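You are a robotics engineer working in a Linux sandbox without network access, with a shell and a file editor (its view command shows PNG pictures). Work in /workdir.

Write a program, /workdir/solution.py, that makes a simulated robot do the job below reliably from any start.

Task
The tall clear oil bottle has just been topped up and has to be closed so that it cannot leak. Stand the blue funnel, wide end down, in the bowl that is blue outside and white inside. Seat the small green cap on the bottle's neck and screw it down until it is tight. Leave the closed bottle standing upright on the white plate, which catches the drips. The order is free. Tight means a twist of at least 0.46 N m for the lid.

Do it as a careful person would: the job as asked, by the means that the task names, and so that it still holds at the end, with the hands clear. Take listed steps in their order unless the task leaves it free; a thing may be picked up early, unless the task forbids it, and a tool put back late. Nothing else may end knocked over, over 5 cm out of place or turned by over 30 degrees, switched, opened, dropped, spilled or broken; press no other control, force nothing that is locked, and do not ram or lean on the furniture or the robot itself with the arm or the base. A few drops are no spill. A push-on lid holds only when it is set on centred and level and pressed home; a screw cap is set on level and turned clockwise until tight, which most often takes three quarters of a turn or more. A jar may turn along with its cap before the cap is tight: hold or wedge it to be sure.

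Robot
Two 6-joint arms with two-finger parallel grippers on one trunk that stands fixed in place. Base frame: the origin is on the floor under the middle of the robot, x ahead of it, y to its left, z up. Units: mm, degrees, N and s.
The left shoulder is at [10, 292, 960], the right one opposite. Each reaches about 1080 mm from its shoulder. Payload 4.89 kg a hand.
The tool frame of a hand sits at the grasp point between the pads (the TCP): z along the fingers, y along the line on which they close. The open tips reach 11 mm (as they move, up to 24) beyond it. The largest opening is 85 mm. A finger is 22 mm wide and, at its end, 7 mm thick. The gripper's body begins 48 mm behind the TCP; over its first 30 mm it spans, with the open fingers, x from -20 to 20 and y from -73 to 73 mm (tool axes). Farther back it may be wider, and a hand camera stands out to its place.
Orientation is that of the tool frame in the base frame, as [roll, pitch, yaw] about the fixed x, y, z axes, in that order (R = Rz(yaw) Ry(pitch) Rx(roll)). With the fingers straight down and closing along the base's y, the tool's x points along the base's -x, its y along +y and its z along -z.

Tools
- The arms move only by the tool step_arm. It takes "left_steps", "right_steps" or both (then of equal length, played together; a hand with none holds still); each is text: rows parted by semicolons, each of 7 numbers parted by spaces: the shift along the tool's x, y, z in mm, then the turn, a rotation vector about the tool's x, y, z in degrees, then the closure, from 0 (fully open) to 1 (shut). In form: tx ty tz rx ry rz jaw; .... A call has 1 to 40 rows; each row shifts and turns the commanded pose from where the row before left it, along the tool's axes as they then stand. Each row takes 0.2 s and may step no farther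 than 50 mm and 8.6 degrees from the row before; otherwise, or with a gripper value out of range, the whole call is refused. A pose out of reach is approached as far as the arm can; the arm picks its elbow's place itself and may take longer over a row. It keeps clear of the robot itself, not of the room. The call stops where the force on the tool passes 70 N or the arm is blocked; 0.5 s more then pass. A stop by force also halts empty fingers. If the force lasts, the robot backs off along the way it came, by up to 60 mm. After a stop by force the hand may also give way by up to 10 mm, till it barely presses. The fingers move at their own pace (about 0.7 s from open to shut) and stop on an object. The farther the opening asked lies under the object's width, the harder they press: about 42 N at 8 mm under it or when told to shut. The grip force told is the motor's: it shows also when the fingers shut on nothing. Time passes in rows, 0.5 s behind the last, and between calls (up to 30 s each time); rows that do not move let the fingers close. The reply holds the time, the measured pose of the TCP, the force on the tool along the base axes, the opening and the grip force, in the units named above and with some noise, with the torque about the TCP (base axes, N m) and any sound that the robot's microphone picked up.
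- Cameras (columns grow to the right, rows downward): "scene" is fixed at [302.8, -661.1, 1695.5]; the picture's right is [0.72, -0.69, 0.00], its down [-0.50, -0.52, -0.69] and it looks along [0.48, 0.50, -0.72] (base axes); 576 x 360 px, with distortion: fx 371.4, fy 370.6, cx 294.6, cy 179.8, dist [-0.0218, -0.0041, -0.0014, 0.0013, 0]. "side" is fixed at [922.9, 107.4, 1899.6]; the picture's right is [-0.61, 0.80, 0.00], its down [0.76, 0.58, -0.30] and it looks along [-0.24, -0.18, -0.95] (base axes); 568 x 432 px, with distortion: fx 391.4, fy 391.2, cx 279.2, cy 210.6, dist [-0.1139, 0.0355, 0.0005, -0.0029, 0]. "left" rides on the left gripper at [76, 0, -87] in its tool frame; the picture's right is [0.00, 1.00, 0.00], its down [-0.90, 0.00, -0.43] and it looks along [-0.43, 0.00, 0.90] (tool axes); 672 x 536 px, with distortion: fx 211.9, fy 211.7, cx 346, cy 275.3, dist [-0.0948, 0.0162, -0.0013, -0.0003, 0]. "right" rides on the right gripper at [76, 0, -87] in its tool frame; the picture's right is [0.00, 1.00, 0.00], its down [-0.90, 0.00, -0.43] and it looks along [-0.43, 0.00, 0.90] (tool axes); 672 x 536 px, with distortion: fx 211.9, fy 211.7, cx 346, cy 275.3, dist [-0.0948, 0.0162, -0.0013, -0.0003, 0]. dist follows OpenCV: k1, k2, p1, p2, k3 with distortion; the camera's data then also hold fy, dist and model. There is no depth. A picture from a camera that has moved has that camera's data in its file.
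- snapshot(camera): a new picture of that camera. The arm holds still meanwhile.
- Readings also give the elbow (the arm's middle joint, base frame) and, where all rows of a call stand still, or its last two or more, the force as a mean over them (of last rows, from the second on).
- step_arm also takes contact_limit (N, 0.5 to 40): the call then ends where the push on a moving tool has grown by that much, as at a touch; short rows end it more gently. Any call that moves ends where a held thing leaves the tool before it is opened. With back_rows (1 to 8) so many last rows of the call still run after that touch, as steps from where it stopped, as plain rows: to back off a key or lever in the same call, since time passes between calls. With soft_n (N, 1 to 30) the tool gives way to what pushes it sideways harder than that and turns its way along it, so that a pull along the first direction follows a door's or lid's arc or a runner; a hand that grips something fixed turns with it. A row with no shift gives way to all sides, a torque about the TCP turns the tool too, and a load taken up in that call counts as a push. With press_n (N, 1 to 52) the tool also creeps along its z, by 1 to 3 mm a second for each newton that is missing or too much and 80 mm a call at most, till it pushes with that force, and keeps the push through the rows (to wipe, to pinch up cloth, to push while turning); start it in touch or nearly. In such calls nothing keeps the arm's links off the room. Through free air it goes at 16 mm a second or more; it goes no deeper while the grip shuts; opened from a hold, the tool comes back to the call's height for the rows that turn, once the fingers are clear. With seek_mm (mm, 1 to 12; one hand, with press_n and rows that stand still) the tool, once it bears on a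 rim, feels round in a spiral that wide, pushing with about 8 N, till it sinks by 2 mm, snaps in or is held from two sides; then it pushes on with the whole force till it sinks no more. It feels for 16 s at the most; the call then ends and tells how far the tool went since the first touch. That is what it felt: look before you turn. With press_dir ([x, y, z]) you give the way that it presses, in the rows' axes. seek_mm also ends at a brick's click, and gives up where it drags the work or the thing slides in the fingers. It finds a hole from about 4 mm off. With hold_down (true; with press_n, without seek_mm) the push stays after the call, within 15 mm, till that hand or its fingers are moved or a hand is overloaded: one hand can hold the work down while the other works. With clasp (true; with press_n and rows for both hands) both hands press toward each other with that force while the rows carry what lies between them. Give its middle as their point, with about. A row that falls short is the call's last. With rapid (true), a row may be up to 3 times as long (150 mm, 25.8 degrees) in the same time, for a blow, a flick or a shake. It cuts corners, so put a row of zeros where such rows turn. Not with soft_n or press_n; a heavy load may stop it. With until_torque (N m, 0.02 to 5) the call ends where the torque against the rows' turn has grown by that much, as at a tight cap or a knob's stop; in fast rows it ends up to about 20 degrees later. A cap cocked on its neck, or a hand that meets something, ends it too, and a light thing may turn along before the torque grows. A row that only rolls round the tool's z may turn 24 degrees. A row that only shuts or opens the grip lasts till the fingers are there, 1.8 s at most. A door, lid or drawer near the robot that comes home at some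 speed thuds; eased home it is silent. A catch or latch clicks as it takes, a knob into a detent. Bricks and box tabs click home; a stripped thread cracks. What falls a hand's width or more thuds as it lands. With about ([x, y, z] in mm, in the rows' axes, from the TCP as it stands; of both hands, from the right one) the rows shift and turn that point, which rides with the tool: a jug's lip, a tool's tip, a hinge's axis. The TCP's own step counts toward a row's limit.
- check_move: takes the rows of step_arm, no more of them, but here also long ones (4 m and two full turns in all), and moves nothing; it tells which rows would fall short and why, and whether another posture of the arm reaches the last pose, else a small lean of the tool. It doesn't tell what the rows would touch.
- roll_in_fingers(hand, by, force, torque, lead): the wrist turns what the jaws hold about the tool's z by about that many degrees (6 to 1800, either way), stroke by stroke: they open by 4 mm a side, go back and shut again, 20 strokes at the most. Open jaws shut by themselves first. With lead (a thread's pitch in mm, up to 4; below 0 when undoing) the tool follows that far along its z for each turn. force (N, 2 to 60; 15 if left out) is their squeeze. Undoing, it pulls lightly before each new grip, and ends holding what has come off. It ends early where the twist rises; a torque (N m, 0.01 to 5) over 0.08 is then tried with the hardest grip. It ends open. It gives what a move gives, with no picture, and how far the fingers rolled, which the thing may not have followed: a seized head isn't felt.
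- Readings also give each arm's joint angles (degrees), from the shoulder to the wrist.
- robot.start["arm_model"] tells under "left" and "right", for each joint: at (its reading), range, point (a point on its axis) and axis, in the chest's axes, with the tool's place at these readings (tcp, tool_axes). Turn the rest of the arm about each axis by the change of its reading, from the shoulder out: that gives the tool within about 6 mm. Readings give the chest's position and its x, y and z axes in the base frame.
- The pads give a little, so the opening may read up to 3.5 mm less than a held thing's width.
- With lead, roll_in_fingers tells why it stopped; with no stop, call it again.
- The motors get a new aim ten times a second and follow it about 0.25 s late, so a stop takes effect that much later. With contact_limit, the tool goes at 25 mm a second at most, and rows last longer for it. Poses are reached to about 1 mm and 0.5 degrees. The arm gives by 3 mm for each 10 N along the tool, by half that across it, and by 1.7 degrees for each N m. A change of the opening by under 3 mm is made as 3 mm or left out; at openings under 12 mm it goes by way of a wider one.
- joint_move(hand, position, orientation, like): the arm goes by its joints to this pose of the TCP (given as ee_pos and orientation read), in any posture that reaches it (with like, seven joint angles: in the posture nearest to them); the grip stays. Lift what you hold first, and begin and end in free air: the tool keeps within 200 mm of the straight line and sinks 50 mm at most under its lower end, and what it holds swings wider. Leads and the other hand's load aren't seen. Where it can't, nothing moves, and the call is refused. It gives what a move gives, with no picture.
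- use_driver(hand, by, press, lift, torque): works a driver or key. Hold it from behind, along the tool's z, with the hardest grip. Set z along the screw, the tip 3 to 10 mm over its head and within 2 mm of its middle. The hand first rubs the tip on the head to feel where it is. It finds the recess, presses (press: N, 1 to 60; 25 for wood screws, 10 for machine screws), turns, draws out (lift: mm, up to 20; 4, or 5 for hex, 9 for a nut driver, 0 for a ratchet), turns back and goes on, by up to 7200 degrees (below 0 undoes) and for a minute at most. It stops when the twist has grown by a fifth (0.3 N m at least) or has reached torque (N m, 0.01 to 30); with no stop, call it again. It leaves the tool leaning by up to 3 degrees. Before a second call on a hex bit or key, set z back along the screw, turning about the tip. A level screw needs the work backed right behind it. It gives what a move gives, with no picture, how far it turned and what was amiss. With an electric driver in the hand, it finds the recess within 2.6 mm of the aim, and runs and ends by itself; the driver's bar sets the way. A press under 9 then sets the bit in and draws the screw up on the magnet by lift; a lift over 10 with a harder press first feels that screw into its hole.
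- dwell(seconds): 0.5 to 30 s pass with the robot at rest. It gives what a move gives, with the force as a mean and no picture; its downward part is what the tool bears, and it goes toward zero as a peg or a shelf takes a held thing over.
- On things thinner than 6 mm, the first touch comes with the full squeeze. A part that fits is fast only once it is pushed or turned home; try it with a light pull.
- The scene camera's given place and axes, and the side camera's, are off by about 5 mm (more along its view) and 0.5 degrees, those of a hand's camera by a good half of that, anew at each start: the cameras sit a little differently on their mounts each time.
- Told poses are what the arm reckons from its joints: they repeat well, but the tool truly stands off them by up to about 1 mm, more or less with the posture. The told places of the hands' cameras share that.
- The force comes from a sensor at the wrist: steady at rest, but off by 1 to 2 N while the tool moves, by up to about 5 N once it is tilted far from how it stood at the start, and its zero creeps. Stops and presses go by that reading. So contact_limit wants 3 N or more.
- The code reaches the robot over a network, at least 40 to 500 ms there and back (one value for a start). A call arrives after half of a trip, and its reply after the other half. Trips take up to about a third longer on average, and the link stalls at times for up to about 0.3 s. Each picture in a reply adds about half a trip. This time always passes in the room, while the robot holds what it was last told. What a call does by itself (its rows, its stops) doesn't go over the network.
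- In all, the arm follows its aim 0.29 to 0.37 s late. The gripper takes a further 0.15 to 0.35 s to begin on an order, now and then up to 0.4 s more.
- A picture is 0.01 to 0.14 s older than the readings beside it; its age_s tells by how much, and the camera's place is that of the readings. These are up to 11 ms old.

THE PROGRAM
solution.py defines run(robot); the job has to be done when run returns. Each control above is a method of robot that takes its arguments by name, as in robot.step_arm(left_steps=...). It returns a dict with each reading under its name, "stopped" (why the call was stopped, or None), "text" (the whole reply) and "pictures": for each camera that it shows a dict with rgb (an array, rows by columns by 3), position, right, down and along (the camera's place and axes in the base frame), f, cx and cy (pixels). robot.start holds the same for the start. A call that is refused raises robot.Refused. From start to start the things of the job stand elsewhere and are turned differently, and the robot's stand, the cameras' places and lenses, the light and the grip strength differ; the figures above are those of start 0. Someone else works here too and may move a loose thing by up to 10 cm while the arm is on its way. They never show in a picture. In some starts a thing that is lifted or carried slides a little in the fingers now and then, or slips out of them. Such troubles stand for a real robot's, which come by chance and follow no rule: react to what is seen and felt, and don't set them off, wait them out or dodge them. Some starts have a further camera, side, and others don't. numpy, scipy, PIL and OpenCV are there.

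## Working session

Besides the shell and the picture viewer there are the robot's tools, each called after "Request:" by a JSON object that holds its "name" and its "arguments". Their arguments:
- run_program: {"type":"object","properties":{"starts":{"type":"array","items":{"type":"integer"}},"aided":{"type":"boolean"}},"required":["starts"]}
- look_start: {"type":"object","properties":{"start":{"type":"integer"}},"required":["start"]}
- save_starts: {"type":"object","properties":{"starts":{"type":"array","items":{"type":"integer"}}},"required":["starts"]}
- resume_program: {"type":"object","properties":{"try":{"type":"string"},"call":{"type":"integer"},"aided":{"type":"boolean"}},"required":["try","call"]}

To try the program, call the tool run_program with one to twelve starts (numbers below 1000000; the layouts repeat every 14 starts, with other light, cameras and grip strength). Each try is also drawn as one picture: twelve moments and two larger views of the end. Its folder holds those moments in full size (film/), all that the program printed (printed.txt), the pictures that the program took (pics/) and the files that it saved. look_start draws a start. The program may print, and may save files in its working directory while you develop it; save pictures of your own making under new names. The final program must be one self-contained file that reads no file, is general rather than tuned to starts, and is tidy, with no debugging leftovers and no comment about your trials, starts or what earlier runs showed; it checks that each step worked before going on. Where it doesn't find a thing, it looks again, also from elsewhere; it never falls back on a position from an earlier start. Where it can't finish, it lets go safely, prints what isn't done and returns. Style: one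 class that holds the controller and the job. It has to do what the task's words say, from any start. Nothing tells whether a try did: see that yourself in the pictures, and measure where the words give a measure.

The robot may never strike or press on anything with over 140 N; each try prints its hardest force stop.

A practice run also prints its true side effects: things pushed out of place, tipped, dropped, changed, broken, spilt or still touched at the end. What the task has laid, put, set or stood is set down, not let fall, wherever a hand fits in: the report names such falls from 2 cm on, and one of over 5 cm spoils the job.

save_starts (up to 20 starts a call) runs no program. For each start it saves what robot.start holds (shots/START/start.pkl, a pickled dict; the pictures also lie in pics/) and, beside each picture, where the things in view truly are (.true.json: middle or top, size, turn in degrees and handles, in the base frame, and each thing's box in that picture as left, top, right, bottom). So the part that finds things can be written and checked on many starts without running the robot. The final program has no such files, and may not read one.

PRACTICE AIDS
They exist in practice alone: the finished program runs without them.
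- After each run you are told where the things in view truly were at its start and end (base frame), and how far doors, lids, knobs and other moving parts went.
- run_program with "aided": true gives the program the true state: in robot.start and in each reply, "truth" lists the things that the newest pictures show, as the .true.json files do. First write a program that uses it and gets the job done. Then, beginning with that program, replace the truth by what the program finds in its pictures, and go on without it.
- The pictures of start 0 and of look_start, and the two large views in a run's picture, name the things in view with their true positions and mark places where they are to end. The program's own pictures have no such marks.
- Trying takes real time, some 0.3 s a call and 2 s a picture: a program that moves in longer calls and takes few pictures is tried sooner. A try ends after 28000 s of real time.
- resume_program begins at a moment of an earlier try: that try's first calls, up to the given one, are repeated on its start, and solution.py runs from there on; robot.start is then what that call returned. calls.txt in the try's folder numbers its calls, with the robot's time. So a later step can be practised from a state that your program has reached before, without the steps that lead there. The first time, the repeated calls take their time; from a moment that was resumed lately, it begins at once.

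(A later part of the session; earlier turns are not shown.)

Request:
{"name": "run_program", "arguments": {"starts": [43,44,45,46,47,48,49,50,51,52,53,54], "aided": true}}

```text
start 43: the program ran to its end; ended at 320 s after 156 calls; force stops 0; side effects: none; picture: runs/015_start43/film.png
truly, at the start (base frame, mm): funnel middle [783.0, 73.0, 802.0], turned -5.0 degrees; glaze bowl top [751.0, 285.0, 748.0], turned -165.0 degrees; sunflower oil bottle middle [919.0, 63.0, 876.0], turned 170.0 degrees; plate top [817.0, -424.0, 746.0], turned 56.0 degrees
truly, at the end (base frame, mm): funnel middle [752.0, 285.0, 859.0], turned 15.0 degrees; glaze bowl top [752.0, 285.0, 748.0], turned -165.0 degrees; sunflower oil bottle middle [814.0, -425.0, 883.0], turned 130.0 degrees; plate top [817.0, -424.0, 746.0], turned 56.0 degrees; lid middle [814.0, -425.0, 1014.0], turned 143.0 degrees
ip right cap 36.5 36.3 [ 729.8 -149.   765.7   21.8   89.9]
181 cap in hand [ 5.7  0.4 13.1] q 0.58 true [ 0.2 -1.  25.7] 0
188   locate bottle [-0.5  1.2  1.4] q 0.68 look 31
192   locate bottle [-0.3  0.6  1.4] q 0.70 look 32
195   locate bottle [-0.5  0.8  1.4] q 0.70 look 33
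203 grip left shoulder 58.8 36.1 [763.5 -24.4 962.1 -32.6  19.7]
205   locate bottle [-0.1  0.8  1.4] q 0.63 look 34
211   locate bottle [0.4 0.3 1.4] q 0.77 look 35
216   locate bottle [1.  0.8 1.4] q 0.82 look 36
216 round right bottle err [0.4 0.8 1.4] mount [-0.5 -0.1 -0.2]
219 cap in hand [ 3.5  0.5 19.2] q 0.91 true [ 0.5  0.8 25.8] 0
225 touch right [ 763.9  -25.2 1038.7  187.    90.2] True [0.5, -0.3, 1.2]
228 press {'press_n': 9} [ 762.9  -24.9 1027.   187.    90.1] [-1.4, 0.4, 9.0]
231   roll 49 z 1026.5 Mz 0.03 F [-2.8, -0.4, 7.3]
234   roll 50 z 1025.9 Mz 0.05 F [-3.4, -0.2, 9.1]
238   roll 50 z 1025.4 Mz 0.04 F [-3.7, -0.6, 8.5]
241   roll 50 z 1024.7 Mz 0.05 F [-3.4, -0.8, 8.8]
244   roll 12 z 1024.6 Mz 0.04 F [-3.4, -1.0, 7.4]
246   roll 12 z 1024.4 Mz 0.04 F [-3.7, -0.8, 6.7]
248   roll 12 z 1024.3 Mz 0.04 F [-2.9, 1.2, 7.4]
250   roll 11 z 1024.2 Mz 0.22 F [-3.3, -0.2, 7.2]
252   roll 11 z 1023.9 Mz 0.37 F [-2.4, -0.2, 16.6]
254   roll 7 z 1023.8 Mz 0.64 F [-2.9, -0.4, 16.8]
257   roll 2 z 1023.7 Mz 0.66 F [-2.1, -0.5, 16.1]
The cap is tight at 0.66 N m, after 267 degrees.
Setback: the right hand fell short of its aim.
262 let go {'left': None, 'right': None} {'left': 56.9, 'right': 85.2} ['cap:[ 764.  -26. 1078.] yaw 77.0 tilt 0', 'funnel:[742.3 282.4 795. ] yaw 15.0 tilt 1', 'bottle:[763. -26. 740.] yaw 162.0 tilt 0']
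274 survey plate[-1.  1.] bowl[-1.   0.2] bottle[-2.6  0.8] funnel[-6.4 -0.2] cap[-2.6  0.8] missing [] on neck True | funnel:[742.3 282.4 795. ] yaw 15.0 tilt 1 bottle tilt 0
280 carry right [ 760.4  -25.2 1040.4   29.4   85. ] [ 788.2 -224.1 1040.4   15.1   85. ] [ 816.  -423.  1040.4   -0.2   85. ]
280 close_in bottle right [ 760.4  -25.2 1008.4   29.4   85. ]
282   locate bottle [-0.4  1.5  1.4] q 1.00 look 40
285   locate bottle [-0.7  1.3  1.4] q 1.00 look 41
293 grip right neck 36.0 36.9 [ 762.7  -24.5 1008.2   29.3   84.7]
303   locate plate [-1.3  1.   1.4] q 0.72 look 42
307 touch right [ 817.3 -423.6 1014.6    0.1   85.4] True [0.2, 0.8, -4.4]
316 survey plate[-1.3  4. ] bowl[-1.   3.2] bottle[0.3 1.4] funnel[-6.4 -0.2] cap[0.3 1.4] missing [] on neck True | funnel:[742.3 282.4 795. ] yaw 15.0 tilt 1 bottle tilt 0
The job is done.
cpu 16

start 44: the program ran to its end; ended at 265 s after 151 calls; force stops 0; side effects: none; picture: runs/015_start44/film.png
truly, at the start (base frame, mm): funnel middle [620.0, -63.0, 802.0], turned 102.0 degrees; glaze bowl top [608.0, 287.0, 748.0], turned 175.0 degrees; sunflower oil bottle middle [872.0, 70.0, 876.0], turned 32.0 degrees; plate top [766.0, -416.0, 746.0], turned -21.0 degrees
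truly, at the end (base frame, mm): funnel middle [608.0, 287.0, 860.0], turned 130.0 degrees; glaze bowl top [608.0, 287.0, 748.0], turned 175.0 degrees; sunflower oil bottle middle [765.0, -417.0, 883.0], turned -8.0 degrees; plate top [766.0, -416.0, 746.0], turned -21.0 degrees; lid middle [765.0, -417.0, 1014.0], turned 145.0 degrees
 0.  24.5] 0
148   locate bottle [ 0.  -0.2  0.2] q 0.59 look 28
151   locate bottle [-0.4  0.   0.2] q 0.62 look 29
154   locate bottle [-0.6  0.2  0.2] q 0.62 look 30
161 grip left shoulder 60.3 34.9 [775.7 -37.7 961.8 -12.8  19.5]
163   locate bottle [-0.4  0.2  0.2] q 0.58 look 31
168   locate bottle [-0.2 -0.6  0.2] q 0.73 look 32
173   locate bottle [0.4 0.2 0.2] q 0.81 look 33
173 round right bottle err [-0.   0.1  0.2] mount [-0.4 -0.1 -0.2]
174 cap in hand [ 2.1  0.1 21.6] q 0.85 true [ 0.1  0.1 24.8] 1
180 touch right [ 774.7  -37.3 1026.   186.2   89.5] True [0.2, 0.6, 0.5]
183 press {'press_n': 9} [ 774.7  -37.4 1026.   186.1   89.6] [-1.8, 1.0, 9.2]
186   roll 50 z 1025.4 Mz 0.02 F [-0.3, -1.1, 9.0]
189   roll 50 z 1024.9 Mz -0.01 F [-0.3, -0.8, 7.4]
192   roll 50 z 1024.3 Mz 0.03 F [-0.8, -2.1, 8.6]
195   roll 50 z 1023.8 Mz 0.0 F [-0.8, -1.4, 7.8]
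197   roll 12 z 1023.8 Mz 0.02 F [-0.7, -1.4, 8.3]
199   roll 12 z 1023.7 Mz 0.02 F [-0.6, -1.8, 7.2]
201   roll 12 z 1023.6 Mz 0.03 F [-1.4, -1.5, 7.4]
202   roll 12 z 1023.4 Mz 0.21 F [-2.4, -1.9, 7.7]
204   roll 11 z 1023.3 Mz 0.42 F [-2.9, -0.1, 15.3]
206   roll 6 z 1022.5 Mz 0.48 F [-3.1, -2.8, 17.3]
208   roll 4 z 1022.2 Mz 0.61 F [-1.2, -1.8, 16.0]
210   roll 2 z 1022.1 Mz 0.53 F [-2.3, -0.3, 15.3]
212   roll 3 z 1022.0 Mz 0.66 F [-3.2, -3.5, 15.9]
The cap is tight at 0.68 N m, after 273 degrees.
Setback: the right hand fell short of its aim.
216 let go {'left': None, 'right': None} {'left': 56.4, 'right': 85.2} ['cap:[ 775.  -37. 1078.] yaw 77.0 tilt 1', 'funnel:[614.4 279.3 797. ] yaw 130.0 tilt 1', 'bottle:[775. -37. 740.] yaw 22.0 tilt 0']
227 survey plate[-1. -1.] bowl[-1.6 -0.5] bottle[-2.  -0.9] funnel[1.  1.1] cap[-2.  -0.9] missing [] on neck True | funnel:[614.4 279.3 797. ] yaw 130.0 tilt 1 bottle tilt 0
230 carry right [ 772.   -36.9 1039.2   28.3   85. ] [ 768.5 -227.  1039.2   15.2   85. ] [ 765.  -417.  1039.2    0.2   85. ]
230 close_in bottle right [ 772.   -36.9 1007.2   28.3   85. ]
233   locate bottle [-0.8 -0.6  0.2] q 1.00 look 37
234   locate bottle [-0.4 -0.4  0.2] q 1.00 look 38
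242 grip right neck 36.0 35.7 [ 774.5  -36.2 1007.2   28.3   85. ]
251   locate plate [-1.1  1.4  0.2] q 0.74 look 39
255 touch right [ 764.6 -416.8 1013.2    0.1   84.8] True [0.4, -0.7, -4.2]
261 survey plate[-1.1  1.4] bowl[-1.6 -0.5] bottle[-0.4  3.2] funnel[1.  1.1] cap[-0.4  3.2] missing [] on neck True | funnel:[614.4 279.3 797. ] yaw 130.0 tilt 1 bottle tilt 0
The job is done.
cpu 14

start 45: the program crashed; ended at 236 s after 126 calls; force stops 0; side effects: none; picture: runs/015_start45/film.png
truly, at the start (base frame, mm): funnel middle [706.0, 126.0, 802.0], turned -135.0 degrees; glaze bowl top [769.0, 452.0, 748.0], turned 136.0 degrees; sunflower oil bottle middle [862.0, 87.0, 876.0], turned -70.0 degrees; plate top [694.0, -437.0, 746.0], turned -138.0 degrees; lid middle [680.0, -150.0, 749.0], turned -90.0 degrees
truly, at the end (base frame, mm): funnel middle [769.0, 451.0, 860.0], turned -109.0 degrees; glaze bowl top [769.0, 452.0, 748.0], turned 136.0 degrees; sunflower oil bottle middle [764.0, -20.0, 876.0], turned -87.0 degrees; plate top [694.0, -437.0, 746.0], turned -138.0 degrees; lid middle [764.0, -20.0, 1008.0], turned 165.0 degrees
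is tight at 0.66 N m, after 273 degrees.
Setback: the right hand fell short of its aim.
231 let go {'left': None, 'right': None} {'left': 48.7, 'right': 84.8} ['cap:[ 765.  -19. 1077.] yaw 74.0 tilt 1', 'funnel:[772.3 460.5 796. ] yaw -109.0 tilt 1', 'bottle:[766. -21. 740.] yaw -79.0 tilt 0']
Traceback (most recent call last):
  File "solution.py", line 967, in run
    if not any(step() for step, ready in self.open_tasks().values() if ready):
           ~~~^^^^^^^^^^^^^^^^^^^^^^^^^^^^^^^^^^^^^^^^^^^^^^^^^^^^^^^^^^^^^^^
  File "solution.py", line 967, in <genexpr>
    if not any(step() for step, ready in self.open_tasks().values() if ready):
               ~~~~^^
  File "solution.py", line 818, in close_bottle
    self.release("right", distance=NECK_LOOK - CLOSED_CAP - CAP_GRIP)
    ~~~~~~~~~~~~^^^^^^^^^^^^^^^^^^^^^^^^^^^^^^^^^^^^^^^^^^^^^^^^^^^^^
  File "solution.py", line 669, in release
    self.move(hand, self.backed(self.pose(hand), distance), step=15)
    ~~~~~~~~~^^^^^^^^^^^^^^^^^^^^^^^^^^^^^^^^^^^^^^^^^^^^^^^^^^^^^^^
  File "solution.py", line 270, in move
    raise RuntimeError(f"the {hand} hand fell short of its aim")
RuntimeError: the right hand fell short of its aim

During handling of the above exception, another exception occurred:

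Traceback (most recent call last):
  File "solution.py", line 1047, in run
    t=time.process_time(); Dev(robot).run(); print('cpu %.0f'%(time.process_time()-t))
                           ~~~~~~~~~~~~~~^^
  File "solution.py", line 971, in run
    self.let_go()
    ~~~~~~~~~~~^^
  File "solution.py", line 1037, in let_go
    s.say('let go',s.load,{h:s.state[h+'_grip_width'] for h in HANDS},[s.tr(k) for k in ('cap','funnel','bottle')]); super().let_go()
                                                                                                                     ~~~~~~~~~~~~~~^^
  File "solution.py", line 938, in let_go
    self.release(hand)
    ~~~~~~~~~~~~^^^^^^
  File "solution.py", line 669, in release
    self.move(hand, self.backed(self.pose(hand), distance), step=15)
    ~~~~~~~~~^^^^^^^^^^^^^^^^^^^^^^^^^^^^^^^^^^^^^^^^^^^^^^^^^^^^^^^
  File "solution.py", line 270, in move
    raise RuntimeError(f"the {hand} hand fell short of its aim")
RuntimeError: the left hand fell short of its aim

start 46: the program ran to its end; ended at 317 s after 190 calls; force stops 0; side effects: none; picture: runs/015_start46/film.png
truly, at the start (base frame, mm): funnel middle [889.0, 150.0, 802.0], turned -20.0 degrees; glaze bowl top [690.0, 261.0, 748.0], turned -121.0 degrees; sunflower oil bottle middle [640.0, -75.0, 876.0], turned -68.0 degrees; plate top [828.0, -480.0, 746.0], turned -125.0 degrees
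truly, at the end (base frame, mm): funnel middle [691.0, 261.0, 859.0], turned -20.0 degrees; glaze bowl top [690.0, 261.0, 748.0], turned -121.0 degrees; sunflower oil bottle middle [640.0, -75.0, 876.0], turned -68.0 degrees; plate top [828.0, -480.0, 746.0], turned -125.0 degrees; cereal bowl middle [690.0, 261.0, 774.0], turned -121.0 degrees
 0.1] q 1.00 look 53
225   locate failed cap q 0.00 look 54 cap:[ 730. -100.  740.] yaw -90.0 tilt 0
Setback: the cap is not where it was.
225 let go {'left': None, 'right': None} {'left': 85.2, 'right': 85.2} ['cap:[ 730. -100.  740.] yaw -90.0 tilt 0', 'funnel:[879.6 153.4 740. ] yaw -20.0 tilt 0', 'bottle:[640. -75. 740.] yaw -68.0 tilt 0']
230 survey plate[0. 0.] bowl[0.  2.6] bottle[ 2. 15.] funnel[-0.6  2.6] cap[0.5 1. ] missing [] on neck False | funnel:[879.6 153.4 740. ] yaw -20.0 tilt 0 bottle tilt 0
237   locate cap [-1.1  1.7  0.1] q 1.00 look 57
241   locate failed cap q 0.00 look 58 cap:[ 730. -100.  740.] yaw -90.0 tilt 0
Setback: the cap is not where it was.
241 let go {'left': None, 'right': None} {'left': 85.2, 'right': 85.2} ['cap:[ 730. -100.  740.] yaw -90.0 tilt 0', 'funnel:[879.6 153.4 740. ] yaw -20.0 tilt 0', 'bottle:[640. -75. 740.] yaw -68.0 tilt 0']
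245 survey plate[-3.  3.] bowl[0.  2.6] bottle[-1. 15.] funnel[-0.6  2.6] cap[0.5 1. ] missing [] on neck False | funnel:[879.6 153.4 740. ] yaw -20.0 tilt 0 bottle tilt 0
252   locate cap [-1.9  1.3  0.1] q 1.00 look 61
256   locate failed cap q 0.00 look 62 cap:[ 730. -100.  740.] yaw -90.0 tilt 0
Setback: the cap is not where it was.
256 let go {'left': None, 'right': None} {'left': 85.2, 'right': 85.2} ['cap:[ 730. -100.  740.] yaw -90.0 tilt 0', 'funnel:[879.6 153.4 740. ] yaw -20.0 tilt 0', 'bottle:[640. -75. 740.] yaw -68.0 tilt 0']
261 survey plate[-3.  0.] bowl[ 0.  -0.4] bottle[2. 0.] funnel[-0.6  2.6] cap[-1.  1.] missing [] on neck False | funnel:[879.6 153.4 740. ] yaw -20.0 tilt 0 bottle tilt 0
269   locate plate [1.9 1.3 0.1] q 0.90 look 65
273   locate plate [1.2 0.4 0.1] q 1.00 look 66
277   locate plate [-0.5  1.4  0.1] q 1.00 look 67
281   locate plate [-1.4  0.4  0.1] q 1.00 look 68
281 round right plate err [-0.1  0.2  0.1] mount [ 1.1 -1.3 -1.8]
286 close_in funnel left [879.  156.  845.1 -17.9  75. ]
290   locate funnel [ 1.3 -0.4  0.1] q 0.94 look 69
292   locate funnel [ 1.6 -0.   0.1] q 0.95 look 70
296 tab -20 true -20.0
300 grip left spout 18.0 28.7 [881.3 153.1 844.7 -18.1  75. ]
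306   locate bowl [ 0.6 -0.6  0.1] q 0.72 look 71
308   locate bowl [ 0.4 -0.2  0.1] q 0.84 look 72
308 lined up; foot err [1.2 0.1 1.4] funnel:[680.5 263.3 828. ] yaw -19.0 tilt 0 bowl:[690. 261. 740.] yaw -121.0 tilt None
313 touch left [681.6 263.7 902.  -14.4  74.7] True [-1.4, 0.0, 1.0]
Not done: the bottle is not closed tight; the bottle does not stand on the plate.
cpu 20

start 47: the program ran to its end; ended at 449 s after 203 calls; force stops 0; side effects: none; picture: runs/015_start47/film.png
truly, at the start (base frame, mm): funnel middle [920.0, 130.0, 802.0], turned 55.0 degrees; glaze bowl top [787.0, 363.0, 748.0], turned -119.0 degrees; sunflower oil bottle middle [915.0, -54.0, 876.0], turned 23.0 degrees; plate top [760.0, -599.0, 746.0], turned -115.0 degrees
truly, at the end (base frame, mm): funnel middle [786.0, 365.0, 860.0], turned 97.0 degrees; glaze bowl top [787.0, 364.0, 748.0], turned -119.0 degrees; sunflower oil bottle middle [757.0, -601.0, 883.0], turned -18.0 degrees; plate top [760.0, -599.0, 746.0], turned -115.0 degrees; lid middle [757.0, -601.0, 1014.0], turned 62.0 degrees
 0.8 -1.7  0.7] q 0.73 look 45
321   locate bottle [ 1.5 -1.3  0.7] q 0.83 look 46
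321 round right bottle err [ 0.9 -1.3  0.7] mount [-0.4 -0.1 -0.2]
324 cap in hand [ 4.9  0.7 15.5] q 0.93 true [ 0.3 -0.4 24.3] 1
331 touch right [ 788.2  -82.7 1036.7  182.6   89.8] True [0.8, -0.1, 1.0]
333 press {'press_n': 9} [ 788.   -82.6 1036.6  182.6   89.8] [0.9, -0.2, 8.9]
336 !! right ['the right tool went since the first touch: [-0.8, 0.1, -11.4]', 'stopped in row 8 (right hand): it sank and bears again, or is held from two sides; the commanded pose is now the measured one']
336 press {'press_n': 9, 'seek_mm': 4} [ 787.3  -82.5 1025.3  182.5   90.1] [0.6, -0.8, 0.7]
346 grip right cap 36.4 29.7 [ 788.3  -82.5 1024.4  182.6   89.8]
350   roll 50 z 1023.7 Mz 0.03 F [0.1, -0.8, 8.0]
353   roll 50 z 1023.2 Mz 0.02 F [-1.1, -1.3, 7.0]
357   roll 50 z 1022.8 Mz 0.04 F [-1.7, 1.4, 7.7]
360   roll 50 z 1022.3 Mz 0.01 F [-1.6, 2.0, 7.7]
363   roll 12 z 1022.1 Mz 0.02 F [-2.4, 0.7, 7.4]
365   roll 12 z 1021.9 Mz 0.03 F [-2.0, 1.1, 7.6]
368   roll 12 z 1021.8 Mz 0.03 F [-1.3, 1.3, 7.3]
370   roll 12 z 1021.4 Mz 0.25 F [-1.5, 1.4, 8.1]
372   roll 10 z 1021.3 Mz 0.53 F [-0.5, 1.0, 16.9]
374   roll 4 z 1021.3 Mz 0.53 F [-3.0, -0.7, 15.1]
377   roll 4 z 1021.6 Mz 0.48 F [-5.0, -0.1, 15.7]
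379   roll 5 z 1021.5 Mz 0.74 F [-5.8, 0.0, 16.9]
The cap is tight at 0.74 N m, after 270 degrees.
Setback: the right hand fell short of its aim.
385 let go {'left': None, 'right': None} {'left': 56.3, 'right': 85.1} ['cap:[ 787.  -83. 1079.] yaw 9.0 tilt 1', 'funnel:[787.2 355.1 792. ] yaw 97.0 tilt 3', 'bottle:[787. -82. 740.] yaw 25.0 tilt 0']
397 survey plate[-1. -4.] bowl[-2. -2.] bottle[ 1.9 -1.3] funnel[ 0.8 -5. ] cap[ 1.9 -1.3] missing [] on neck True | funnel:[787.2 355.1 792. ] yaw 97.0 tilt 3 bottle tilt 0
402 carry right [ 787.9  -83.3 1039.7   24.8   85. ] [ 773.5 -343.1 1039.7    6.2   85. ] [ 759.  -603.  1039.7  -14.7   85. ]
402 close_in bottle right [ 787.9  -83.3 1007.7   24.8   85. ]
405   locate bottle [-0.2 -0.1  0.7] q 1.00 look 50
408   locate bottle [ 0.6 -0.2  0.7] q 1.00 look 51
416 grip right neck 35.6 29.2 [ 786.3  -82.  1007.9   25.    85. ]
429   locate plate [-1.4 -1.7  0.7] q 0.73 look 52
434 touch right [ 756.9 -602.  1014.1  -14.7   85. ] True [0.7, -0.3, -4.9]
444 survey plate[-1.4 -1.7] bowl[-2. -2.] bottle[ 2.9 -7. ] funnel[ 0.8 -5. ] cap[ 2.9 -7. ] missing [] on neck True | funnel:[787.2 355.1 792. ] yaw 97.0 tilt 3 bottle tilt 0
The job is done.
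cpu 18

start 48: the program ran to its end; ended at 539 s after 278 calls; force stops 0; side effects: none; picture: runs/015_start48/film.png
truly, at the start (base frame, mm): funnel middle [725.0, 197.0, 802.0], turned 159.0 degrees; glaze bowl top [799.0, 424.0, 748.0], turned 124.0 degrees; sunflower oil bottle middle [943.0, -47.0, 876.0], turned -80.0 degrees; plate top [859.0, -355.0, 746.0], turned -150.0 degrees
truly, at the end (base frame, mm): funnel middle [805.0, 423.0, 860.0], turned -80.0 degrees; glaze bowl top [803.0, 423.0, 748.0], turned 122.0 degrees; sunflower oil bottle middle [854.0, -355.0, 883.0], turned -95.0 degrees; plate top [859.0, -355.0, 746.0], turned -150.0 degrees; lid middle [854.0, -355.0, 1014.0], turned 155.0 degrees
p 36.4 40.7 [ 780.7 -150.2  764.8   20.6   90.2]
407 cap in hand [ 5.9  0.1 11. ] q 0.60 true [ 0.5  0.3 24.8] 0
414   locate bottle [ 0.2 -0.5  0. ] q 0.75 look 64
417   locate bottle [ 0.4 -0.5  0. ] q 0.74 look 65
421   locate bottle [ 0.2 -0.5  0. ] q 0.75 look 66
428 grip left shoulder 59.2 40.3 [762.  -17.6 963.3 -31.8  19.8]
430   locate bottle [ 0.6 -0.3  0. ] q 0.71 look 67
436   locate bottle [ 0.8 -0.7  0. ] q 0.80 look 68
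441   locate bottle [ 1.4 -0.3  0. ] q 0.85 look 69
441 round right bottle err [ 1.  -0.3  0. ] mount [-0.3 -0.1 -0.1]
444 cap in hand [ 4.5  0.1 15.6] q 0.82 true [-0.2 -0.7 25. ] 0
450 touch right [ 760.6  -17.5 1026.3  188.    90.1] True [-0.8, -0.6, -0.4]
452 press {'press_n': 9} [ 760.6  -17.3 1026.3  188.    90.2] [-2.1, -2.1, 9.1]
456   roll 50 z 1025.8 Mz 0.04 F [-2.4, -2.3, 7.4]
459   roll 50 z 1025.1 Mz 0.05 F [0.0, 0.3, 6.8]
462   roll 50 z 1024.6 Mz 0.05 F [-0.2, 0.8, 6.9]
465   roll 50 z 1024.1 Mz 0.04 F [-0.9, -0.8, 8.4]
467   roll 12 z 1023.8 Mz 0.04 F [-0.9, -1.2, 7.3]
470   roll 12 z 1023.7 Mz 0.03 F [-1.6, -2.3, 6.6]
472   roll 12 z 1023.6 Mz 0.04 F [-1.2, -1.2, 8.7]
474   roll 12 z 1023.4 Mz 0.23 F [-2.4, -2.3, 8.9]
476   roll 10 z 1023.3 Mz 0.57 F [-3.0, -3.9, 15.5]
477   roll 3 z 1023.4 Mz 0.62 F [-2.0, -1.1, 16.5]
479   roll 2 z 1023.4 Mz 0.7 F [-2.1, -3.2, 16.0]
The cap is tight at 0.70 N m, after 263 degrees.
Setback: the right hand fell short of its aim.
484 let go {'left': None, 'right': None} {'left': 55.9, 'right': 85.2} ['cap:[ 761.  -17. 1077.] yaw 78.0 tilt 0', 'funnel:[803.3 432.8 796. ] yaw -80.0 tilt 1', 'bottle:[760. -17. 740.] yaw -73.0 tilt 0']
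495 survey plate[-4. -2.] bowl[-4.7  0. ] bottle[-1.  -0.3] funnel[-2.   5.2] cap[-1.  -0.3] missing [] on neck True | funnel:[803.3 432.8 796. ] yaw -80.0 tilt 1 bottle tilt 0
499 carry right [ 758.   -17.3 1039.    30.    85. ] [ 806.5 -187.2 1039.    17.3   85. ] [ 855.  -357.  1039.     4.5   85. ]
499 close_in bottle right [ 758.   -17.3 1007.    30.    85. ]
502   locate bottle [1.2 0.7 0. ] q 1.00 look 73
504   locate bottle [1.9 0.4 0. ] q 1.00 look 74
511 grip right neck 36.0 40.6 [ 761.   -16.5 1007.    29.5   84.8]
520   locate plate [-2.6 -0.4  0. ] q 0.72 look 75
525 touch right [ 856.3 -356.  1013.3    5.    85.1] True [-0.2, 0.8, -5.3]
534 survey plate[-2.6 -0.4] bowl[-4.7  0. ] bottle[-0.7 -1. ] funnel[-2.   5.2] cap[-0.7 -1. ] missing [] on neck True | funnel:[803.3 432.8 796. ] yaw -80.0 tilt 1 bottle tilt 0
The job is done.
cpu 22

start 49: the program ran to its end; ended at 293 s after 159 calls; force stops 0; side effects: none; picture: runs/015_start49/film.png
truly, at the start (base frame, mm): funnel middle [768.0, 224.0, 802.0], turned -12.0 degrees; glaze bowl top [727.0, 451.0, 748.0], turned 75.0 degrees; sunflower oil bottle middle [906.0, -106.0, 876.0], turned 170.0 degrees; plate top [859.0, -340.0, 746.0], turned -17.0 degrees
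truly, at the end (base frame, mm): funnel middle [727.0, 450.0, 861.0], turned 8.0 degrees; glaze bowl top [727.0, 451.0, 748.0], turned 75.0 degrees; sunflower oil bottle middle [861.0, -342.0, 883.0], turned 154.0 degrees; plate top [859.0, -340.0, 746.0], turned -17.0 degrees; lid middle [861.0, -342.0, 1014.0], turned 56.0 degrees
 24.3] 0
173   locate bottle [ 0.1 -1.1  0.3] q 0.55 look 31
176   locate bottle [ 0.1 -1.1  0.3] q 0.61 look 32
178   locate bottle [-0.1 -1.1  0.3] q 0.62 look 33
186 grip left shoulder 61.1 27.4 [730.2   6.1 961.4 -31.7  19.9]
188   locate bottle [ 0.1 -0.5  0.3] q 0.57 look 34
193   locate bottle [ 0.5 -1.3  0.3] q 0.72 look 35
198   locate bottle [ 1.2 -1.3  0.3] q 0.81 look 36
198 round right bottle err [ 0.7 -0.9  0.3] mount [-0.4 -0.4 -0.2]
200 cap in hand [ 4.1  0.9 18.4] q 0.90 true [-0.   0.2 23.5] 0
206 touch right [ 730.4    5.9 1025.7  189.7   89.7] True [-1.0, 0.5, 1.7]
209 press {'press_n': 9} [ 730.2    6.  1025.6  189.7   89.8] [-1.5, 0.1, 9.0]
212   roll 50 z 1025.2 Mz 0.05 F [-0.6, -0.3, 7.9]
215   roll 50 z 1024.7 Mz 0.04 F [-1.6, -0.5, 7.5]
218   roll 50 z 1024.0 Mz 0.03 F [-0.9, -1.3, 7.8]
222   roll 50 z 1023.3 Mz 0.02 F [-1.4, -0.1, 7.0]
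224   roll 12 z 1023.1 Mz 0.04 F [-2.0, -1.0, 7.3]
226   roll 12 z 1023.0 Mz 0.03 F [-1.0, -0.9, 6.6]
228   roll 12 z 1022.8 Mz 0.02 F [-1.1, -0.4, 8.1]
230   roll 12 z 1022.9 Mz 0.23 F [-2.1, -1.5, 7.7]
232   roll 10 z 1022.7 Mz 0.57 F [-2.6, -1.3, 17.4]
233   roll 3 z 1022.7 Mz 0.61 F [-2.7, -1.4, 14.7]
235   roll 2 z 1022.6 Mz 0.64 F [-3.0, -1.0, 16.3]
237   roll 2 z 1022.6 Mz 0.69 F [-2.7, -1.3, 17.0]
The cap is tight at 0.69 N m, after 264 degrees.
Setback: the right hand fell short of its aim.
242 let go {'left': None, 'right': None} {'left': 60.1, 'right': 85.3} ['cap:[ 730.    5. 1078.] yaw -14.0 tilt 0', 'funnel:[717.1 448.6 798. ] yaw 8.0 tilt 1', 'bottle:[730.   7. 740.] yaw -178.0 tilt 0']
251 survey plate[-1. -5.] bowl[ 2.1 -0.1] bottle[ 0.7 -3.9] funnel[ 3.  -0.7] cap[ 0.7 -3.9] missing [] on neck True | funnel:[717.1 448.6 798. ] yaw 8.0 tilt 1 bottle tilt 0
255 carry right [ 730.7    3.1 1039.3   32.3   85. ] [ 794.4 -170.9 1039.3   18.7   85. ] [ 858.  -345.  1039.3    5.4   85. ]
255 close_in bottle right [ 730.7    3.1 1007.3   32.3   85. ]
258   locate bottle [-0.4  0.1  0.3] q 1.00 look 40
260   locate bottle [-0.1 -0.   0.3] q 1.00 look 41
266 grip right neck 35.9 27.8 [ 729.7    7.7 1008.    32.2   85.1]
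276   locate plate [ 0.2 -1.2  0.3] q 0.72 look 42
277   locate plate [ 0.1 -1.2  0.3] q 0.72 look 43
281 touch right [ 859.5 -341.3 1014.1    5.5   84.8] True [0.2, 0.0, -4.3]
289 survey plate[ 0.1 -4.2] bowl[ 2.1 -3.1] bottle[-1.5 -2.3] funnel[ 3.  -0.7] cap[-1.5 -2.3] missing [] on neck True | funnel:[717.1 448.6 798. ] yaw 8.0 tilt 1 bottle tilt 0
The job is done.
cpu 16

start 50: the program ran to its end; ended at 285 s after 167 calls; force stops 0; side effects: none; picture: runs/015_start50/film.png
truly, at the start (base frame, mm): funnel middle [647.0, 241.0, 802.0], turned -86.0 degrees; glaze bowl top [751.0, 453.0, 748.0], turned -107.0 degrees; sunflower oil bottle middle [945.0, -39.0, 876.0], turned -66.0 degrees; plate top [844.0, -489.0, 746.0], turned 88.0 degrees
truly, at the end (base frame, mm): funnel middle [752.0, 452.0, 859.0], turned -67.0 degrees; glaze bowl top [751.0, 452.0, 748.0], turned -107.0 degrees; sunflower oil bottle middle [840.0, -491.0, 883.0], turned -91.0 degrees; plate top [844.0, -489.0, 746.0], turned 88.0 degrees; lid middle [840.0, -491.0, 1014.0], turned 136.0 degrees
 -0.1  0.1] q 1.00 look 30
169 grip right cap 36.4 41.1 [ 730.7 -150.2  764.9   22.    90. ]
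169 cap in hand [ 6.3 -0.6 11.7] q 0.57 true [ 0.6  0.4 24.9] 0
176   locate bottle [-0.6  0.   0.1] q 0.66 look 32
180   locate bottle [-0.2 -0.2  0.1] q 0.65 look 33
182   locate bottle [-0.4 -0.2  0.1] q 0.63 look 34
190 grip left shoulder 61.2 39.6 [ 861.2 -271.   961.1  -40.8   20.1]
191   locate bottle [-0.4 -0.2  0.1] q 0.64 look 35
196   locate bottle [ 0.3 -0.9  0.1] q 0.64 look 36
201   locate bottle [ 0.9 -0.4  0.1] q 0.76 look 37
201 round right bottle err [ 0.3 -0.3  0.1] mount [-0.6  0.1 -0.2]
203 cap in hand [ 4.1 -0.  17. ] q 0.90 true [ 0.6 -0.6 25. ] 1
208 touch right [ 860.4 -270.9 1026.3  167.6   89.9] True [-0.3, 0.6, -0.2]
210 press {'press_n': 9} [ 860.5 -271.  1026.3  167.6   90. ] [-2.3, 1.6, 9.1]
213   roll 50 z 1025.8 Mz 0.05 F [-2.4, 3.6, 8.0]
216   roll 50 z 1025.0 Mz 0.04 F [-0.9, 3.4, 7.5]
220   roll 50 z 1024.2 Mz 0.06 F [1.3, 3.2, 8.1]
223   roll 50 z 1023.9 Mz 0.04 F [-0.5, 1.3, 7.0]
224   roll 12 z 1023.8 Mz 0.05 F [-0.2, 1.1, 8.5]
226   roll 12 z 1023.6 Mz 0.04 F [-0.1, 1.2, 8.3]
228   roll 12 z 1023.5 Mz 0.04 F [0.0, 0.8, 8.4]
230   roll 12 z 1023.4 Mz 0.23 F [-0.1, 1.5, 8.6]
233   roll 10 z 1023.4 Mz 0.41 F [-0.6, -0.4, 16.4]
234   roll 6 z 1023.4 Mz 0.72 F [-2.4, -0.7, 15.8]
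The cap is tight at 0.72 N m, after 264 degrees.
Setback: the right hand fell short of its aim.
239 let go {'left': None, 'right': None} {'left': 58.4, 'right': 85.2} ['cap:[ 861. -271. 1077.] yaw 56.0 tilt 1', 'funnel:[748.1 461.2 795. ] yaw -67.0 tilt 1', 'bottle:[ 861. -271.  740.] yaw -73.0 tilt 0']
250 survey plate[-1. -3.] bowl[-6.4 -0.3] bottle[ 1.3 -0.3] funnel[-3.5  2.5] cap[ 1.3 -0.3] missing [] on neck True | funnel:[748.1 461.2 795. ] yaw -67.0 tilt 1 bottle tilt 0
253 carry right [ 861.3 -271.3 1039.1   10.5   85. ] [ 852.1 -381.6 1039.1    2.8   85. ] [ 843.  -492.  1039.1   -5.3   85. ]
253 close_in bottle right [ 861.3 -271.3 1007.1   10.5   85. ]
256   locate bottle [ 0.2 -0.1  0.1] q 1.00 look 41
258   locate bottle [ 1.  -0.2  0.1] q 1.00 look 42
264 grip right neck 36.4 41.2 [ 861.9 -271.  1007.1   10.9   85.1]
271   locate plate [-3.3  0.1  0.1] q 0.74 look 43
275 touch right [ 842.7 -491.8 1013.3   -5.2   85.1] True [-0.3, -0.1, -4.9]
282 survey plate[-3.3 -2.9] bowl[-3.4 -0.3] bottle[ 8.7 -9.8] funnel[-3.5  2.5] cap[ 8.7 -9.8] missing [] on neck True | funnel:[748.1 461.2 795. ] yaw -67.0 tilt 1 bottle tilt 0
The job is done.
cpu 16

start 51: the program ran to its end; ended at 247 s after 134 calls; force stops 0; side effects: none; picture: runs/015_start51/film.png
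truly, at the start (base frame, mm): funnel middle [641.0, 1.0, 802.0], turned -140.0 degrees; glaze bowl top [710.0, 314.0, 748.0], turned 143.0 degrees; sunflower oil bottle middle [842.0, -247.0, 876.0], turned -98.0 degrees; plate top [691.0, -528.0, 746.0], turned -170.0 degrees
truly, at the end (base frame, mm): funnel middle [712.0, 313.0, 860.0], turned -114.0 degrees; sunflower oil bottle middle [691.0, -532.0, 883.0], turned -127.0 degrees; plate top [691.0, -528.0, 746.0], turned -170.0 degrees; lid middle [691.0, -532.0, 1014.0], turned 124.0 degrees
2   locate bottle [-0.1 -0.1 -0.4] q 0.56 look 24
126   locate bottle [-0.3 -0.1 -0.4] q 0.59 look 25
129   locate bottle [-0.3 -0.3 -0.4] q 0.58 look 26
137 grip left shoulder 58.7 38.4 [ 841.4 -246.7  963.5  -40.5   19.7]
138   locate bottle [-0.5  0.3 -0.4] q 0.60 look 27
143   locate bottle [-0.1 -0.3 -0.4] q 0.64 look 28
148   locate bottle [ 0.5  0.3 -0.4] q 0.80 look 29
148 round right bottle err [-0.   0.3 -0.4] mount [-0.4  0.1 -0.2]
150 cap in hand [ 2.4  0.5 21.7] q 0.86 true [-0.   0.4 24.2] 1
158 touch right [ 840.9 -246.4 1025.3  169.2   90.1] True [-0.5, -0.1, -0.5]
161 press {'press_n': 9} [ 841.2 -246.3 1025.3  169.2   90.2] [-1.6, -0.6, 8.6]
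164   roll 50 z 1024.8 Mz 0.05 F [-1.2, -0.5, 7.9]
167   roll 50 z 1024.3 Mz 0.0 F [-2.4, -0.7, 6.4]
170   roll 50 z 1023.8 Mz 0.03 F [-0.6, 1.3, 6.6]
174   roll 50 z 1023.2 Mz 0.05 F [-0.8, -0.7, 7.2]
176   roll 12 z 1023.0 Mz 0.05 F [-0.2, 0.5, 7.7]
178   roll 12 z 1022.9 Mz 0.05 F [-0.7, 0.2, 8.5]
179   roll 12 z 1022.8 Mz 0.05 F [-1.9, 0.4, 7.7]
181   roll 12 z 1022.7 Mz 0.25 F [-0.8, 0.9, 7.3]
183   roll 10 z 1022.4 Mz 0.53 F [-1.2, 0.3, 15.9]
185   roll 4 z 1022.3 Mz 0.62 F [-3.2, -0.9, 17.1]
187   roll 2 z 1022.3 Mz 0.53 F [-3.5, -0.5, 16.3]
190   roll 4 z 1022.0 Mz 0.43 F [-5.6, 0.3, 15.3]
191   roll 6 z 1021.9 Mz 0.67 F [-5.4, 1.3, 15.6]
The cap is tight at 0.67 N m, after 273 degrees.
Setback: the right hand fell short of its aim.
196 let go {'left': None, 'right': None} {'left': 51.7, 'right': 84.7} ['cap:[ 842. -247. 1078.] yaw 56.0 tilt 1', 'funnel:[716.1 322.1 797. ] yaw -114.0 tilt 0', 'bottle:[ 842. -247.  740.] yaw -97.0 tilt 0']
208 survey plate[-1. -3.] bowl[-2.  -3.6] bottle[ 2.  -2.7] funnel[-2.1  0.2] cap[ 2.  -2.7] missing [] on neck True | funnel:[716.1 322.1 797. ] yaw -114.0 tilt 0 bottle tilt 0
212 carry right [ 842.  -249.7 1038.6   12.3   85. ] [ 766.  -390.4 1038.6    2.4   85. ] [ 690.  -531.  1038.6  -10.    85. ]
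212 close_in bottle right [ 842.  -249.7 1006.6   12.3   85. ]
214   locate bottle [-0.3  0.7 -0.4] q 1.00 look 33
216   locate bottle [-0.4  0.4 -0.4] q 1.00 look 34
223 grip right neck 36.1 40.5 [ 839.1 -246.6 1007.    12.3   85.2]
232   locate plate [-1.4  0.1 -0.4] q 0.73 look 35
236 touch right [ 689.5 -531.  1013.1  -10.    85.1] True [-1.1, -0.7, -5.8]
243 survey plate[-1.4  0.1] bowl[-2.  -3.6] bottle[-1.5 -2. ] funnel[-2.1  0.2] cap[-1.5 -2. ] missing [] on neck True | funnel:[716.1 322.1 797. ] yaw -114.0 tilt 0 bottle tilt 0
The job is done.
cpu 12

start 52: the program ran to its end; ended at 304 s after 153 calls; force stops 0; side effects: none; picture: runs/015_start52/film.png
truly, at the start (base frame, mm): funnel middle [740.0, 95.0, 802.0], turned -127.0 degrees; glaze bowl top [808.0, 336.0, 748.0], turned -55.0 degrees; sunflower oil bottle middle [980.0, 108.0, 876.0], turned -43.0 degrees; plate top [845.0, -532.0, 746.0], turned -138.0 degrees
truly, at the end (base frame, mm): funnel middle [810.0, 335.0, 861.0], turned -109.0 degrees; glaze bowl top [808.0, 336.0, 748.0], turned -55.0 degrees; sunflower oil bottle middle [847.0, -532.0, 883.0], turned -94.0 degrees; plate top [845.0, -532.0, 746.0], turned -138.0 degrees; lid middle [847.0, -532.0, 1014.0], turned 146.0 degrees
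163 cap in hand [ 7.4  0.1 11.4] q 0.59 true [ 0.7 -0.1 24.7] 0
170   locate bottle [-0.8 -0.7  0.4] q 0.73 look 28
173   locate bottle [-0.8 -0.9  0.4] q 0.73 look 29
176   locate bottle [-0.8 -0.9  0.4] q 0.73 look 30
184 grip left shoulder 60.8 37.3 [766.2 -24.3 961.  -32.2  20.2]
186   locate bottle [-0.8 -0.5  0.4] q 0.70 look 31
192   locate bottle [ 0.3 -1.3  0.4] q 0.79 look 32
197   locate bottle [ 0.9 -0.7  0.4] q 0.84 look 33
197 round right bottle err [ 0.1 -0.6  0.4] mount [-0.7 -0.1 -0.2]
199 cap in hand [ 5.8  1.  14.9] q 0.95 true [ 0.6  0.4 22.9] 0
208 touch right [ 766.3  -24.8 1021.   187.2   89.8] False [0.0, 0.5, 0.2]
210 press {'press_n': 9} [ 766.2  -24.3 1019.8  187.3   89.7] [-1.9, 0.5, 8.4]
214   roll 50 z 1019.3 Mz 0.02 F [-1.4, 0.1, 7.6]
217   roll 50 z 1018.9 Mz 0.03 F [0.7, 0.7, 6.5]
220   roll 50 z 1017.9 Mz 0.05 F [0.5, 1.4, 8.6]
224   roll 50 z 1017.4 Mz 0.03 F [1.1, -1.1, 7.6]
226   roll 12 z 1017.5 Mz 0.04 F [0.8, -0.9, 7.6]
228   roll 12 z 1017.4 Mz 0.04 F [0.7, -0.9, 7.9]
230   roll 12 z 1017.1 Mz 0.04 F [1.0, -1.2, 6.6]
232   roll 12 z 1017.0 Mz 0.23 F [-0.8, -0.6, 8.1]
234   roll 10 z 1016.9 Mz 0.51 F [-0.5, -2.0, 15.5]
236   roll 4 z 1016.9 Mz 0.63 F [-2.4, -3.6, 15.7]
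237   roll 2 z 1016.9 Mz 0.68 F [-1.5, -3.3, 16.9]
The cap is tight at 0.70 N m, after 263 degrees.
Setback: the right hand fell short of its aim.
242 let go {'left': None, 'right': None} {'left': 60.5, 'right': 84.6} ['cap:[ 767.  -25. 1079.] yaw 83.0 tilt 0', 'funnel:[813.3 344.5 798. ] yaw -109.0 tilt 0', 'bottle:[767. -24. 740.] yaw -56.0 tilt 0']
253 survey plate[ 1. -8.] bowl[-3.7 -3.2] bottle[-2.9 -0.6] funnel[0.  0.4] cap[-2.9 -0.6] missing [] on neck True | funnel:[813.3 344.5 798. ] yaw -109.0 tilt 0 bottle tilt 0
258 carry right [ 764.1  -24.6 1039.4   29.3   85. ] [ 805.1 -282.3 1039.4   10.5   85. ] [ 846.  -540.  1039.4   -8.7   85. ]
258 close_in bottle right [ 764.1  -24.6 1007.4   29.3   85. ]
261   locate bottle [-0.4 -0.5  0.4] q 1.00 look 37
264   locate bottle [-1.8 -1.3  0.4] q 1.00 look 38
272 grip right neck 35.5 37.9 [ 764.8  -25.2 1007.6   29.3   85.2]
285   locate plate [-1.4 -0.9  0.4] q 0.74 look 39
287   locate plate [-1.4 -0.8  0.4] q 0.74 look 40
291 touch right [ 843.4 -532.8 1013.9   -8.8   84.9] True [-0.5, -0.1, -4.0]
299 survey plate[-1.4 -6.8] bowl[-0.7 -0.2] bottle[ 2.4 -9.8] funnel[0.  0.4] cap[ 2.4 -9.8] missing [] on neck True | funnel:[813.3 344.5 798. ] yaw -109.0 tilt 0 bottle tilt 0
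The job is done.
cpu 15

start 53: the program ran to its end; ended at 275 s after 150 calls; force stops 0; side effects: none; picture: runs/015_start53/film.png
truly, at the start (base frame, mm): funnel middle [686.0, 58.0, 802.0], turned 122.0 degrees; glaze bowl top [688.0, 398.0, 748.0], turned 30.0 degrees; sunflower oil bottle middle [832.0, 72.0, 876.0], turned 76.0 degrees; plate top [738.0, -491.0, 746.0], turned 125.0 degrees; lid middle [730.0, -200.0, 749.0], turned -90.0 degrees
truly, at the end (base frame, mm): funnel middle [686.0, 398.0, 860.0], turned 154.0 degrees; glaze bowl top [687.0, 398.0, 748.0], turned 30.0 degrees; sunflower oil bottle middle [735.0, -487.0, 883.0], turned 28.0 degrees; plate top [738.0, -491.0, 746.0], turned 125.0 degrees; lid middle [735.0, -487.0, 1014.0], turned 139.0 degrees
e [-0.5  0.4 23.9] 0
152   locate bottle [ 0.  -0.4  0.2] q 0.63 look 28
156   locate bottle [-0.2 -0.4  0.2] q 0.65 look 29
158   locate bottle [-0.2 -0.4  0.2] q 0.65 look 30
166 grip left shoulder 60.1 38.6 [780.4 -36.7 960.3 -32.2  19.7]
168   locate bottle [-0.2  0.   0.2] q 0.62 look 31
173   locate bottle [ 0.  -0.6  0.2] q 0.76 look 32
178   locate bottle [ 0.6 -0.2  0.2] q 0.79 look 33
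178 round right bottle err [ 0.2 -0.1  0.2] mount [-0.3 -0.2 -0.1]
180 cap in hand [ 3.4  0.2 16.2] q 0.95 true [-0.1 -0.1 23.8] 0
186 touch right [ 780.8  -36.1 1025.7  185.7   89.8] True [0.3, -0.6, 0.2]
188 press {'press_n': 9} [ 780.6  -36.3 1025.6  185.6   89.9] [-0.8, -0.8, 9.6]
192   roll 50 z 1024.9 Mz 0.04 F [-1.8, -1.0, 7.8]
195   roll 50 z 1024.3 Mz 0.04 F [-2.7, -2.6, 8.9]
198   roll 50 z 1023.8 Mz 0.04 F [-3.0, -2.0, 8.7]
201   roll 50 z 1023.2 Mz 0.05 F [-2.0, -0.7, 7.3]
203   roll 12 z 1023.0 Mz 0.0 F [-1.8, -0.3, 7.4]
205   roll 12 z 1022.9 Mz 0.04 F [-2.0, 0.8, 7.5]
207   roll 12 z 1022.8 Mz 0.03 F [-2.4, 1.2, 7.4]
209   roll 11 z 1022.7 Mz 0.21 F [-2.5, 0.9, 9.5]
211   roll 11 z 1022.6 Mz 0.55 F [-2.2, 0.7, 15.9]
214   roll 4 z 1022.6 Mz 0.51 F [-3.2, 0.5, 16.4]
216   roll 4 z 1022.6 Mz 0.58 F [-4.1, -1.9, 16.4]
217   roll 2 z 1022.7 Mz 0.61 F [-1.1, 0.7, 15.1]
219   roll 2 z 1022.6 Mz 0.66 F [-5.3, -0.8, 16.1]
The cap is tight at 0.66 N m, after 270 degrees.
Setback: the right hand fell short of its aim.
223 let go {'left': None, 'right': None} {'left': 56.7, 'right': 85.2} ['cap:[ 780.  -36. 1079.] yaw 80.0 tilt 0', 'funnel:[695.  393.6 796. ] yaw 154.0 tilt 2', 'bottle:[780. -36. 740.] yaw 67.0 tilt 0']
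234 survey plate[-3.  2.] bowl[-1.7  2.6] bottle[-1.8  2.9] funnel[-0.6  1. ] cap[-1.8  2.9] missing [] on neck True | funnel:[695.  393.6 796. ] yaw 154.0 tilt 2 bottle tilt 0
238 carry right [ 777.2  -33.1 1039.2   28.4   85. ] [ 756.1 -261.1 1039.2   12.9   85. ] [ 735.  -489.  1039.2   -5.8   85. ]
238 close_in bottle right [ 777.2  -33.1 1007.2   28.4   85. ]
240   locate bottle [0.  0.5 0.2] q 1.00 look 37
242   locate bottle [0.6 0.8 0.2] q 1.00 look 38
249 grip right neck 36.0 38.7 [ 779.7  -35.1 1007.6   28.2   85. ]
260   locate plate [-2.2  0.7  0.2] q 0.72 look 39
264 touch right [ 736.5 -489.3 1014.    -5.7   85.2] True [-0.4, 0.2, -4.5]
271 survey plate[-2.2  0.7] bowl[-1.7  2.6] bottle[1.5 0.7] funnel[-0.6  1. ] cap[1.5 0.7] missing [] on neck True | funnel:[695.  393.6 796. ] yaw 154.0 tilt 2 bottle tilt 0
The job is done.
cpu 14

start 54: the program ran to its end; ended at 320 s after 149 calls; force stops 0; side effects: none; picture: runs/015_start54/film.png
truly, at the start (base frame, mm): funnel middle [775.0, 76.0, 802.0], turned 43.0 degrees; glaze bowl top [872.0, 363.0, 748.0], turned 163.0 degrees; sunflower oil bottle middle [962.0, -38.0, 876.0], turned -47.0 degrees; plate top [899.0, -481.0, 746.0], turned -9.0 degrees
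truly, at the end (base frame, mm): funnel middle [873.0, 364.0, 860.0], turned 66.0 degrees; glaze bowl top [873.0, 364.0, 748.0], turned 163.0 degrees; sunflower oil bottle middle [896.0, -483.0, 883.0], turned -71.0 degrees; plate top [899.0, -481.0, 746.0], turned -9.0 degrees
 cap [-0.1 -0.5  0.1] q 1.00 look 26
181 grip right cap 36.4 30.9 [ 779.6 -150.2  764.9   20.5   90.2]
181 cap in hand [ 7.  -0.3  9.9] q 0.56 true [-0.5  0.1 24.9] 0
188   locate bottle [-0.3 -0.6  0.1] q 0.74 look 28
193   locate bottle [-0.5 -0.8  0.1] q 0.71 look 29
196   locate bottle [-0.5 -0.2  0.1] q 0.71 look 30
205 grip left shoulder 60.5 30.2 [ 849.3 -261.5  960.3  -41.1   19.8]
207   locate bottle [-0.3  0.1  0.1] q 0.69 look 31
212   locate bottle [ 0.8 -0.8  0.1] q 0.71 look 32
218   locate bottle [1.  0.5 0.1] q 0.80 look 33
218 round right bottle err [0.4 0.2 0.1] mount [-0.6  0.4 -0.2]
221 cap in hand [ 2.3 -0.5 21. ] q 0.93 true [-0.1  0.7 25. ] 0
228 touch right [ 850.2 -261.1 1026.2  169.1   90.1] True [0.3, -0.6, 0.8]
230 press {'press_n': 9} [ 850.3 -261.2 1026.2  169.1   90. ] [0.0, -0.7, 8.8]
234   roll 50 z 1025.6 Mz 0.04 F [-0.7, -1.5, 7.4]
237   roll 50 z 1025.0 Mz 0.04 F [-0.7, -0.9, 9.3]
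241   roll 50 z 1024.5 Mz 0.03 F [-0.5, -0.3, 7.4]
244   roll 50 z 1023.9 Mz 0.04 F [-0.5, -0.6, 8.7]
247   roll 12 z 1023.7 Mz 0.06 F [0.2, -1.0, 7.1]
249   roll 12 z 1023.6 Mz 0.03 F [-0.6, -0.6, 7.8]
251   roll 12 z 1023.4 Mz 0.06 F [0.7, -0.8, 6.6]
253   roll 12 z 1023.4 Mz 0.24 F [-0.3, -0.5, 7.2]
256   roll 9 z 1023.3 Mz 0.53 F [-0.6, -0.8, 14.9]
258   roll 3 z 1023.3 Mz 0.65 F [-2.4, -1.4, 15.9]
The cap is tight at 0.68 N m, after 260 degrees.
Setback: the right hand fell short of its aim.
263 let go {'left': None, 'right': None} {'left': 59.8, 'right': 85.3} ['cap:[ 849. -262. 1077.] yaw 59.0 tilt 0', 'funnel:[868.9 354.9 797. ] yaw 66.0 tilt 1', 'bottle:[ 850. -261.  740.] yaw -56.0 tilt 0']
275 survey plate[-2. -2.] bowl[0.4 4.8] bottle[ 0.4 -2.8] funnel[4.4 1.9] cap[ 0.4 -2.8] missing [] on neck True | funnel:[868.9 354.9 797. ] yaw 66.0 tilt 1 bottle tilt 0
280 carry right [ 850.4 -263.8 1039.1   11.2   85. ] [ 873.7 -373.4 1039.1    3.3   85. ] [ 897.  -483.  1039.1   -4.3   85. ]
280 close_in bottle right [ 850.4 -263.8 1007.1   11.2   85. ]
282   locate bottle [-0.2  0.3  0.1] q 1.00 look 37
285   locate bottle [-0.   0.2  0.1] q 1.00 look 38
293 grip right neck 36.0 30.2 [ 850.2 -261.1 1007.4   11.1   85. ]
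301   locate plate [-1.1  0.8  0.1] q 0.73 look 39
306 touch right [ 896.4 -483.1 1013.7   -4.4   85. ] True [-0.2, 0.7, -4.2]
315 survey plate[-1.1  0.8] bowl[0.4 1.8] bottle[ 0.4 -3.1] funnel[ 1.4 -1.1] cap[-0.6 -3.1] missing [] on neck True | funnel:[868.9 354.9 797. ] yaw 66.0 tilt 1 bottle tilt 0
The job is done.
cpu 14
```

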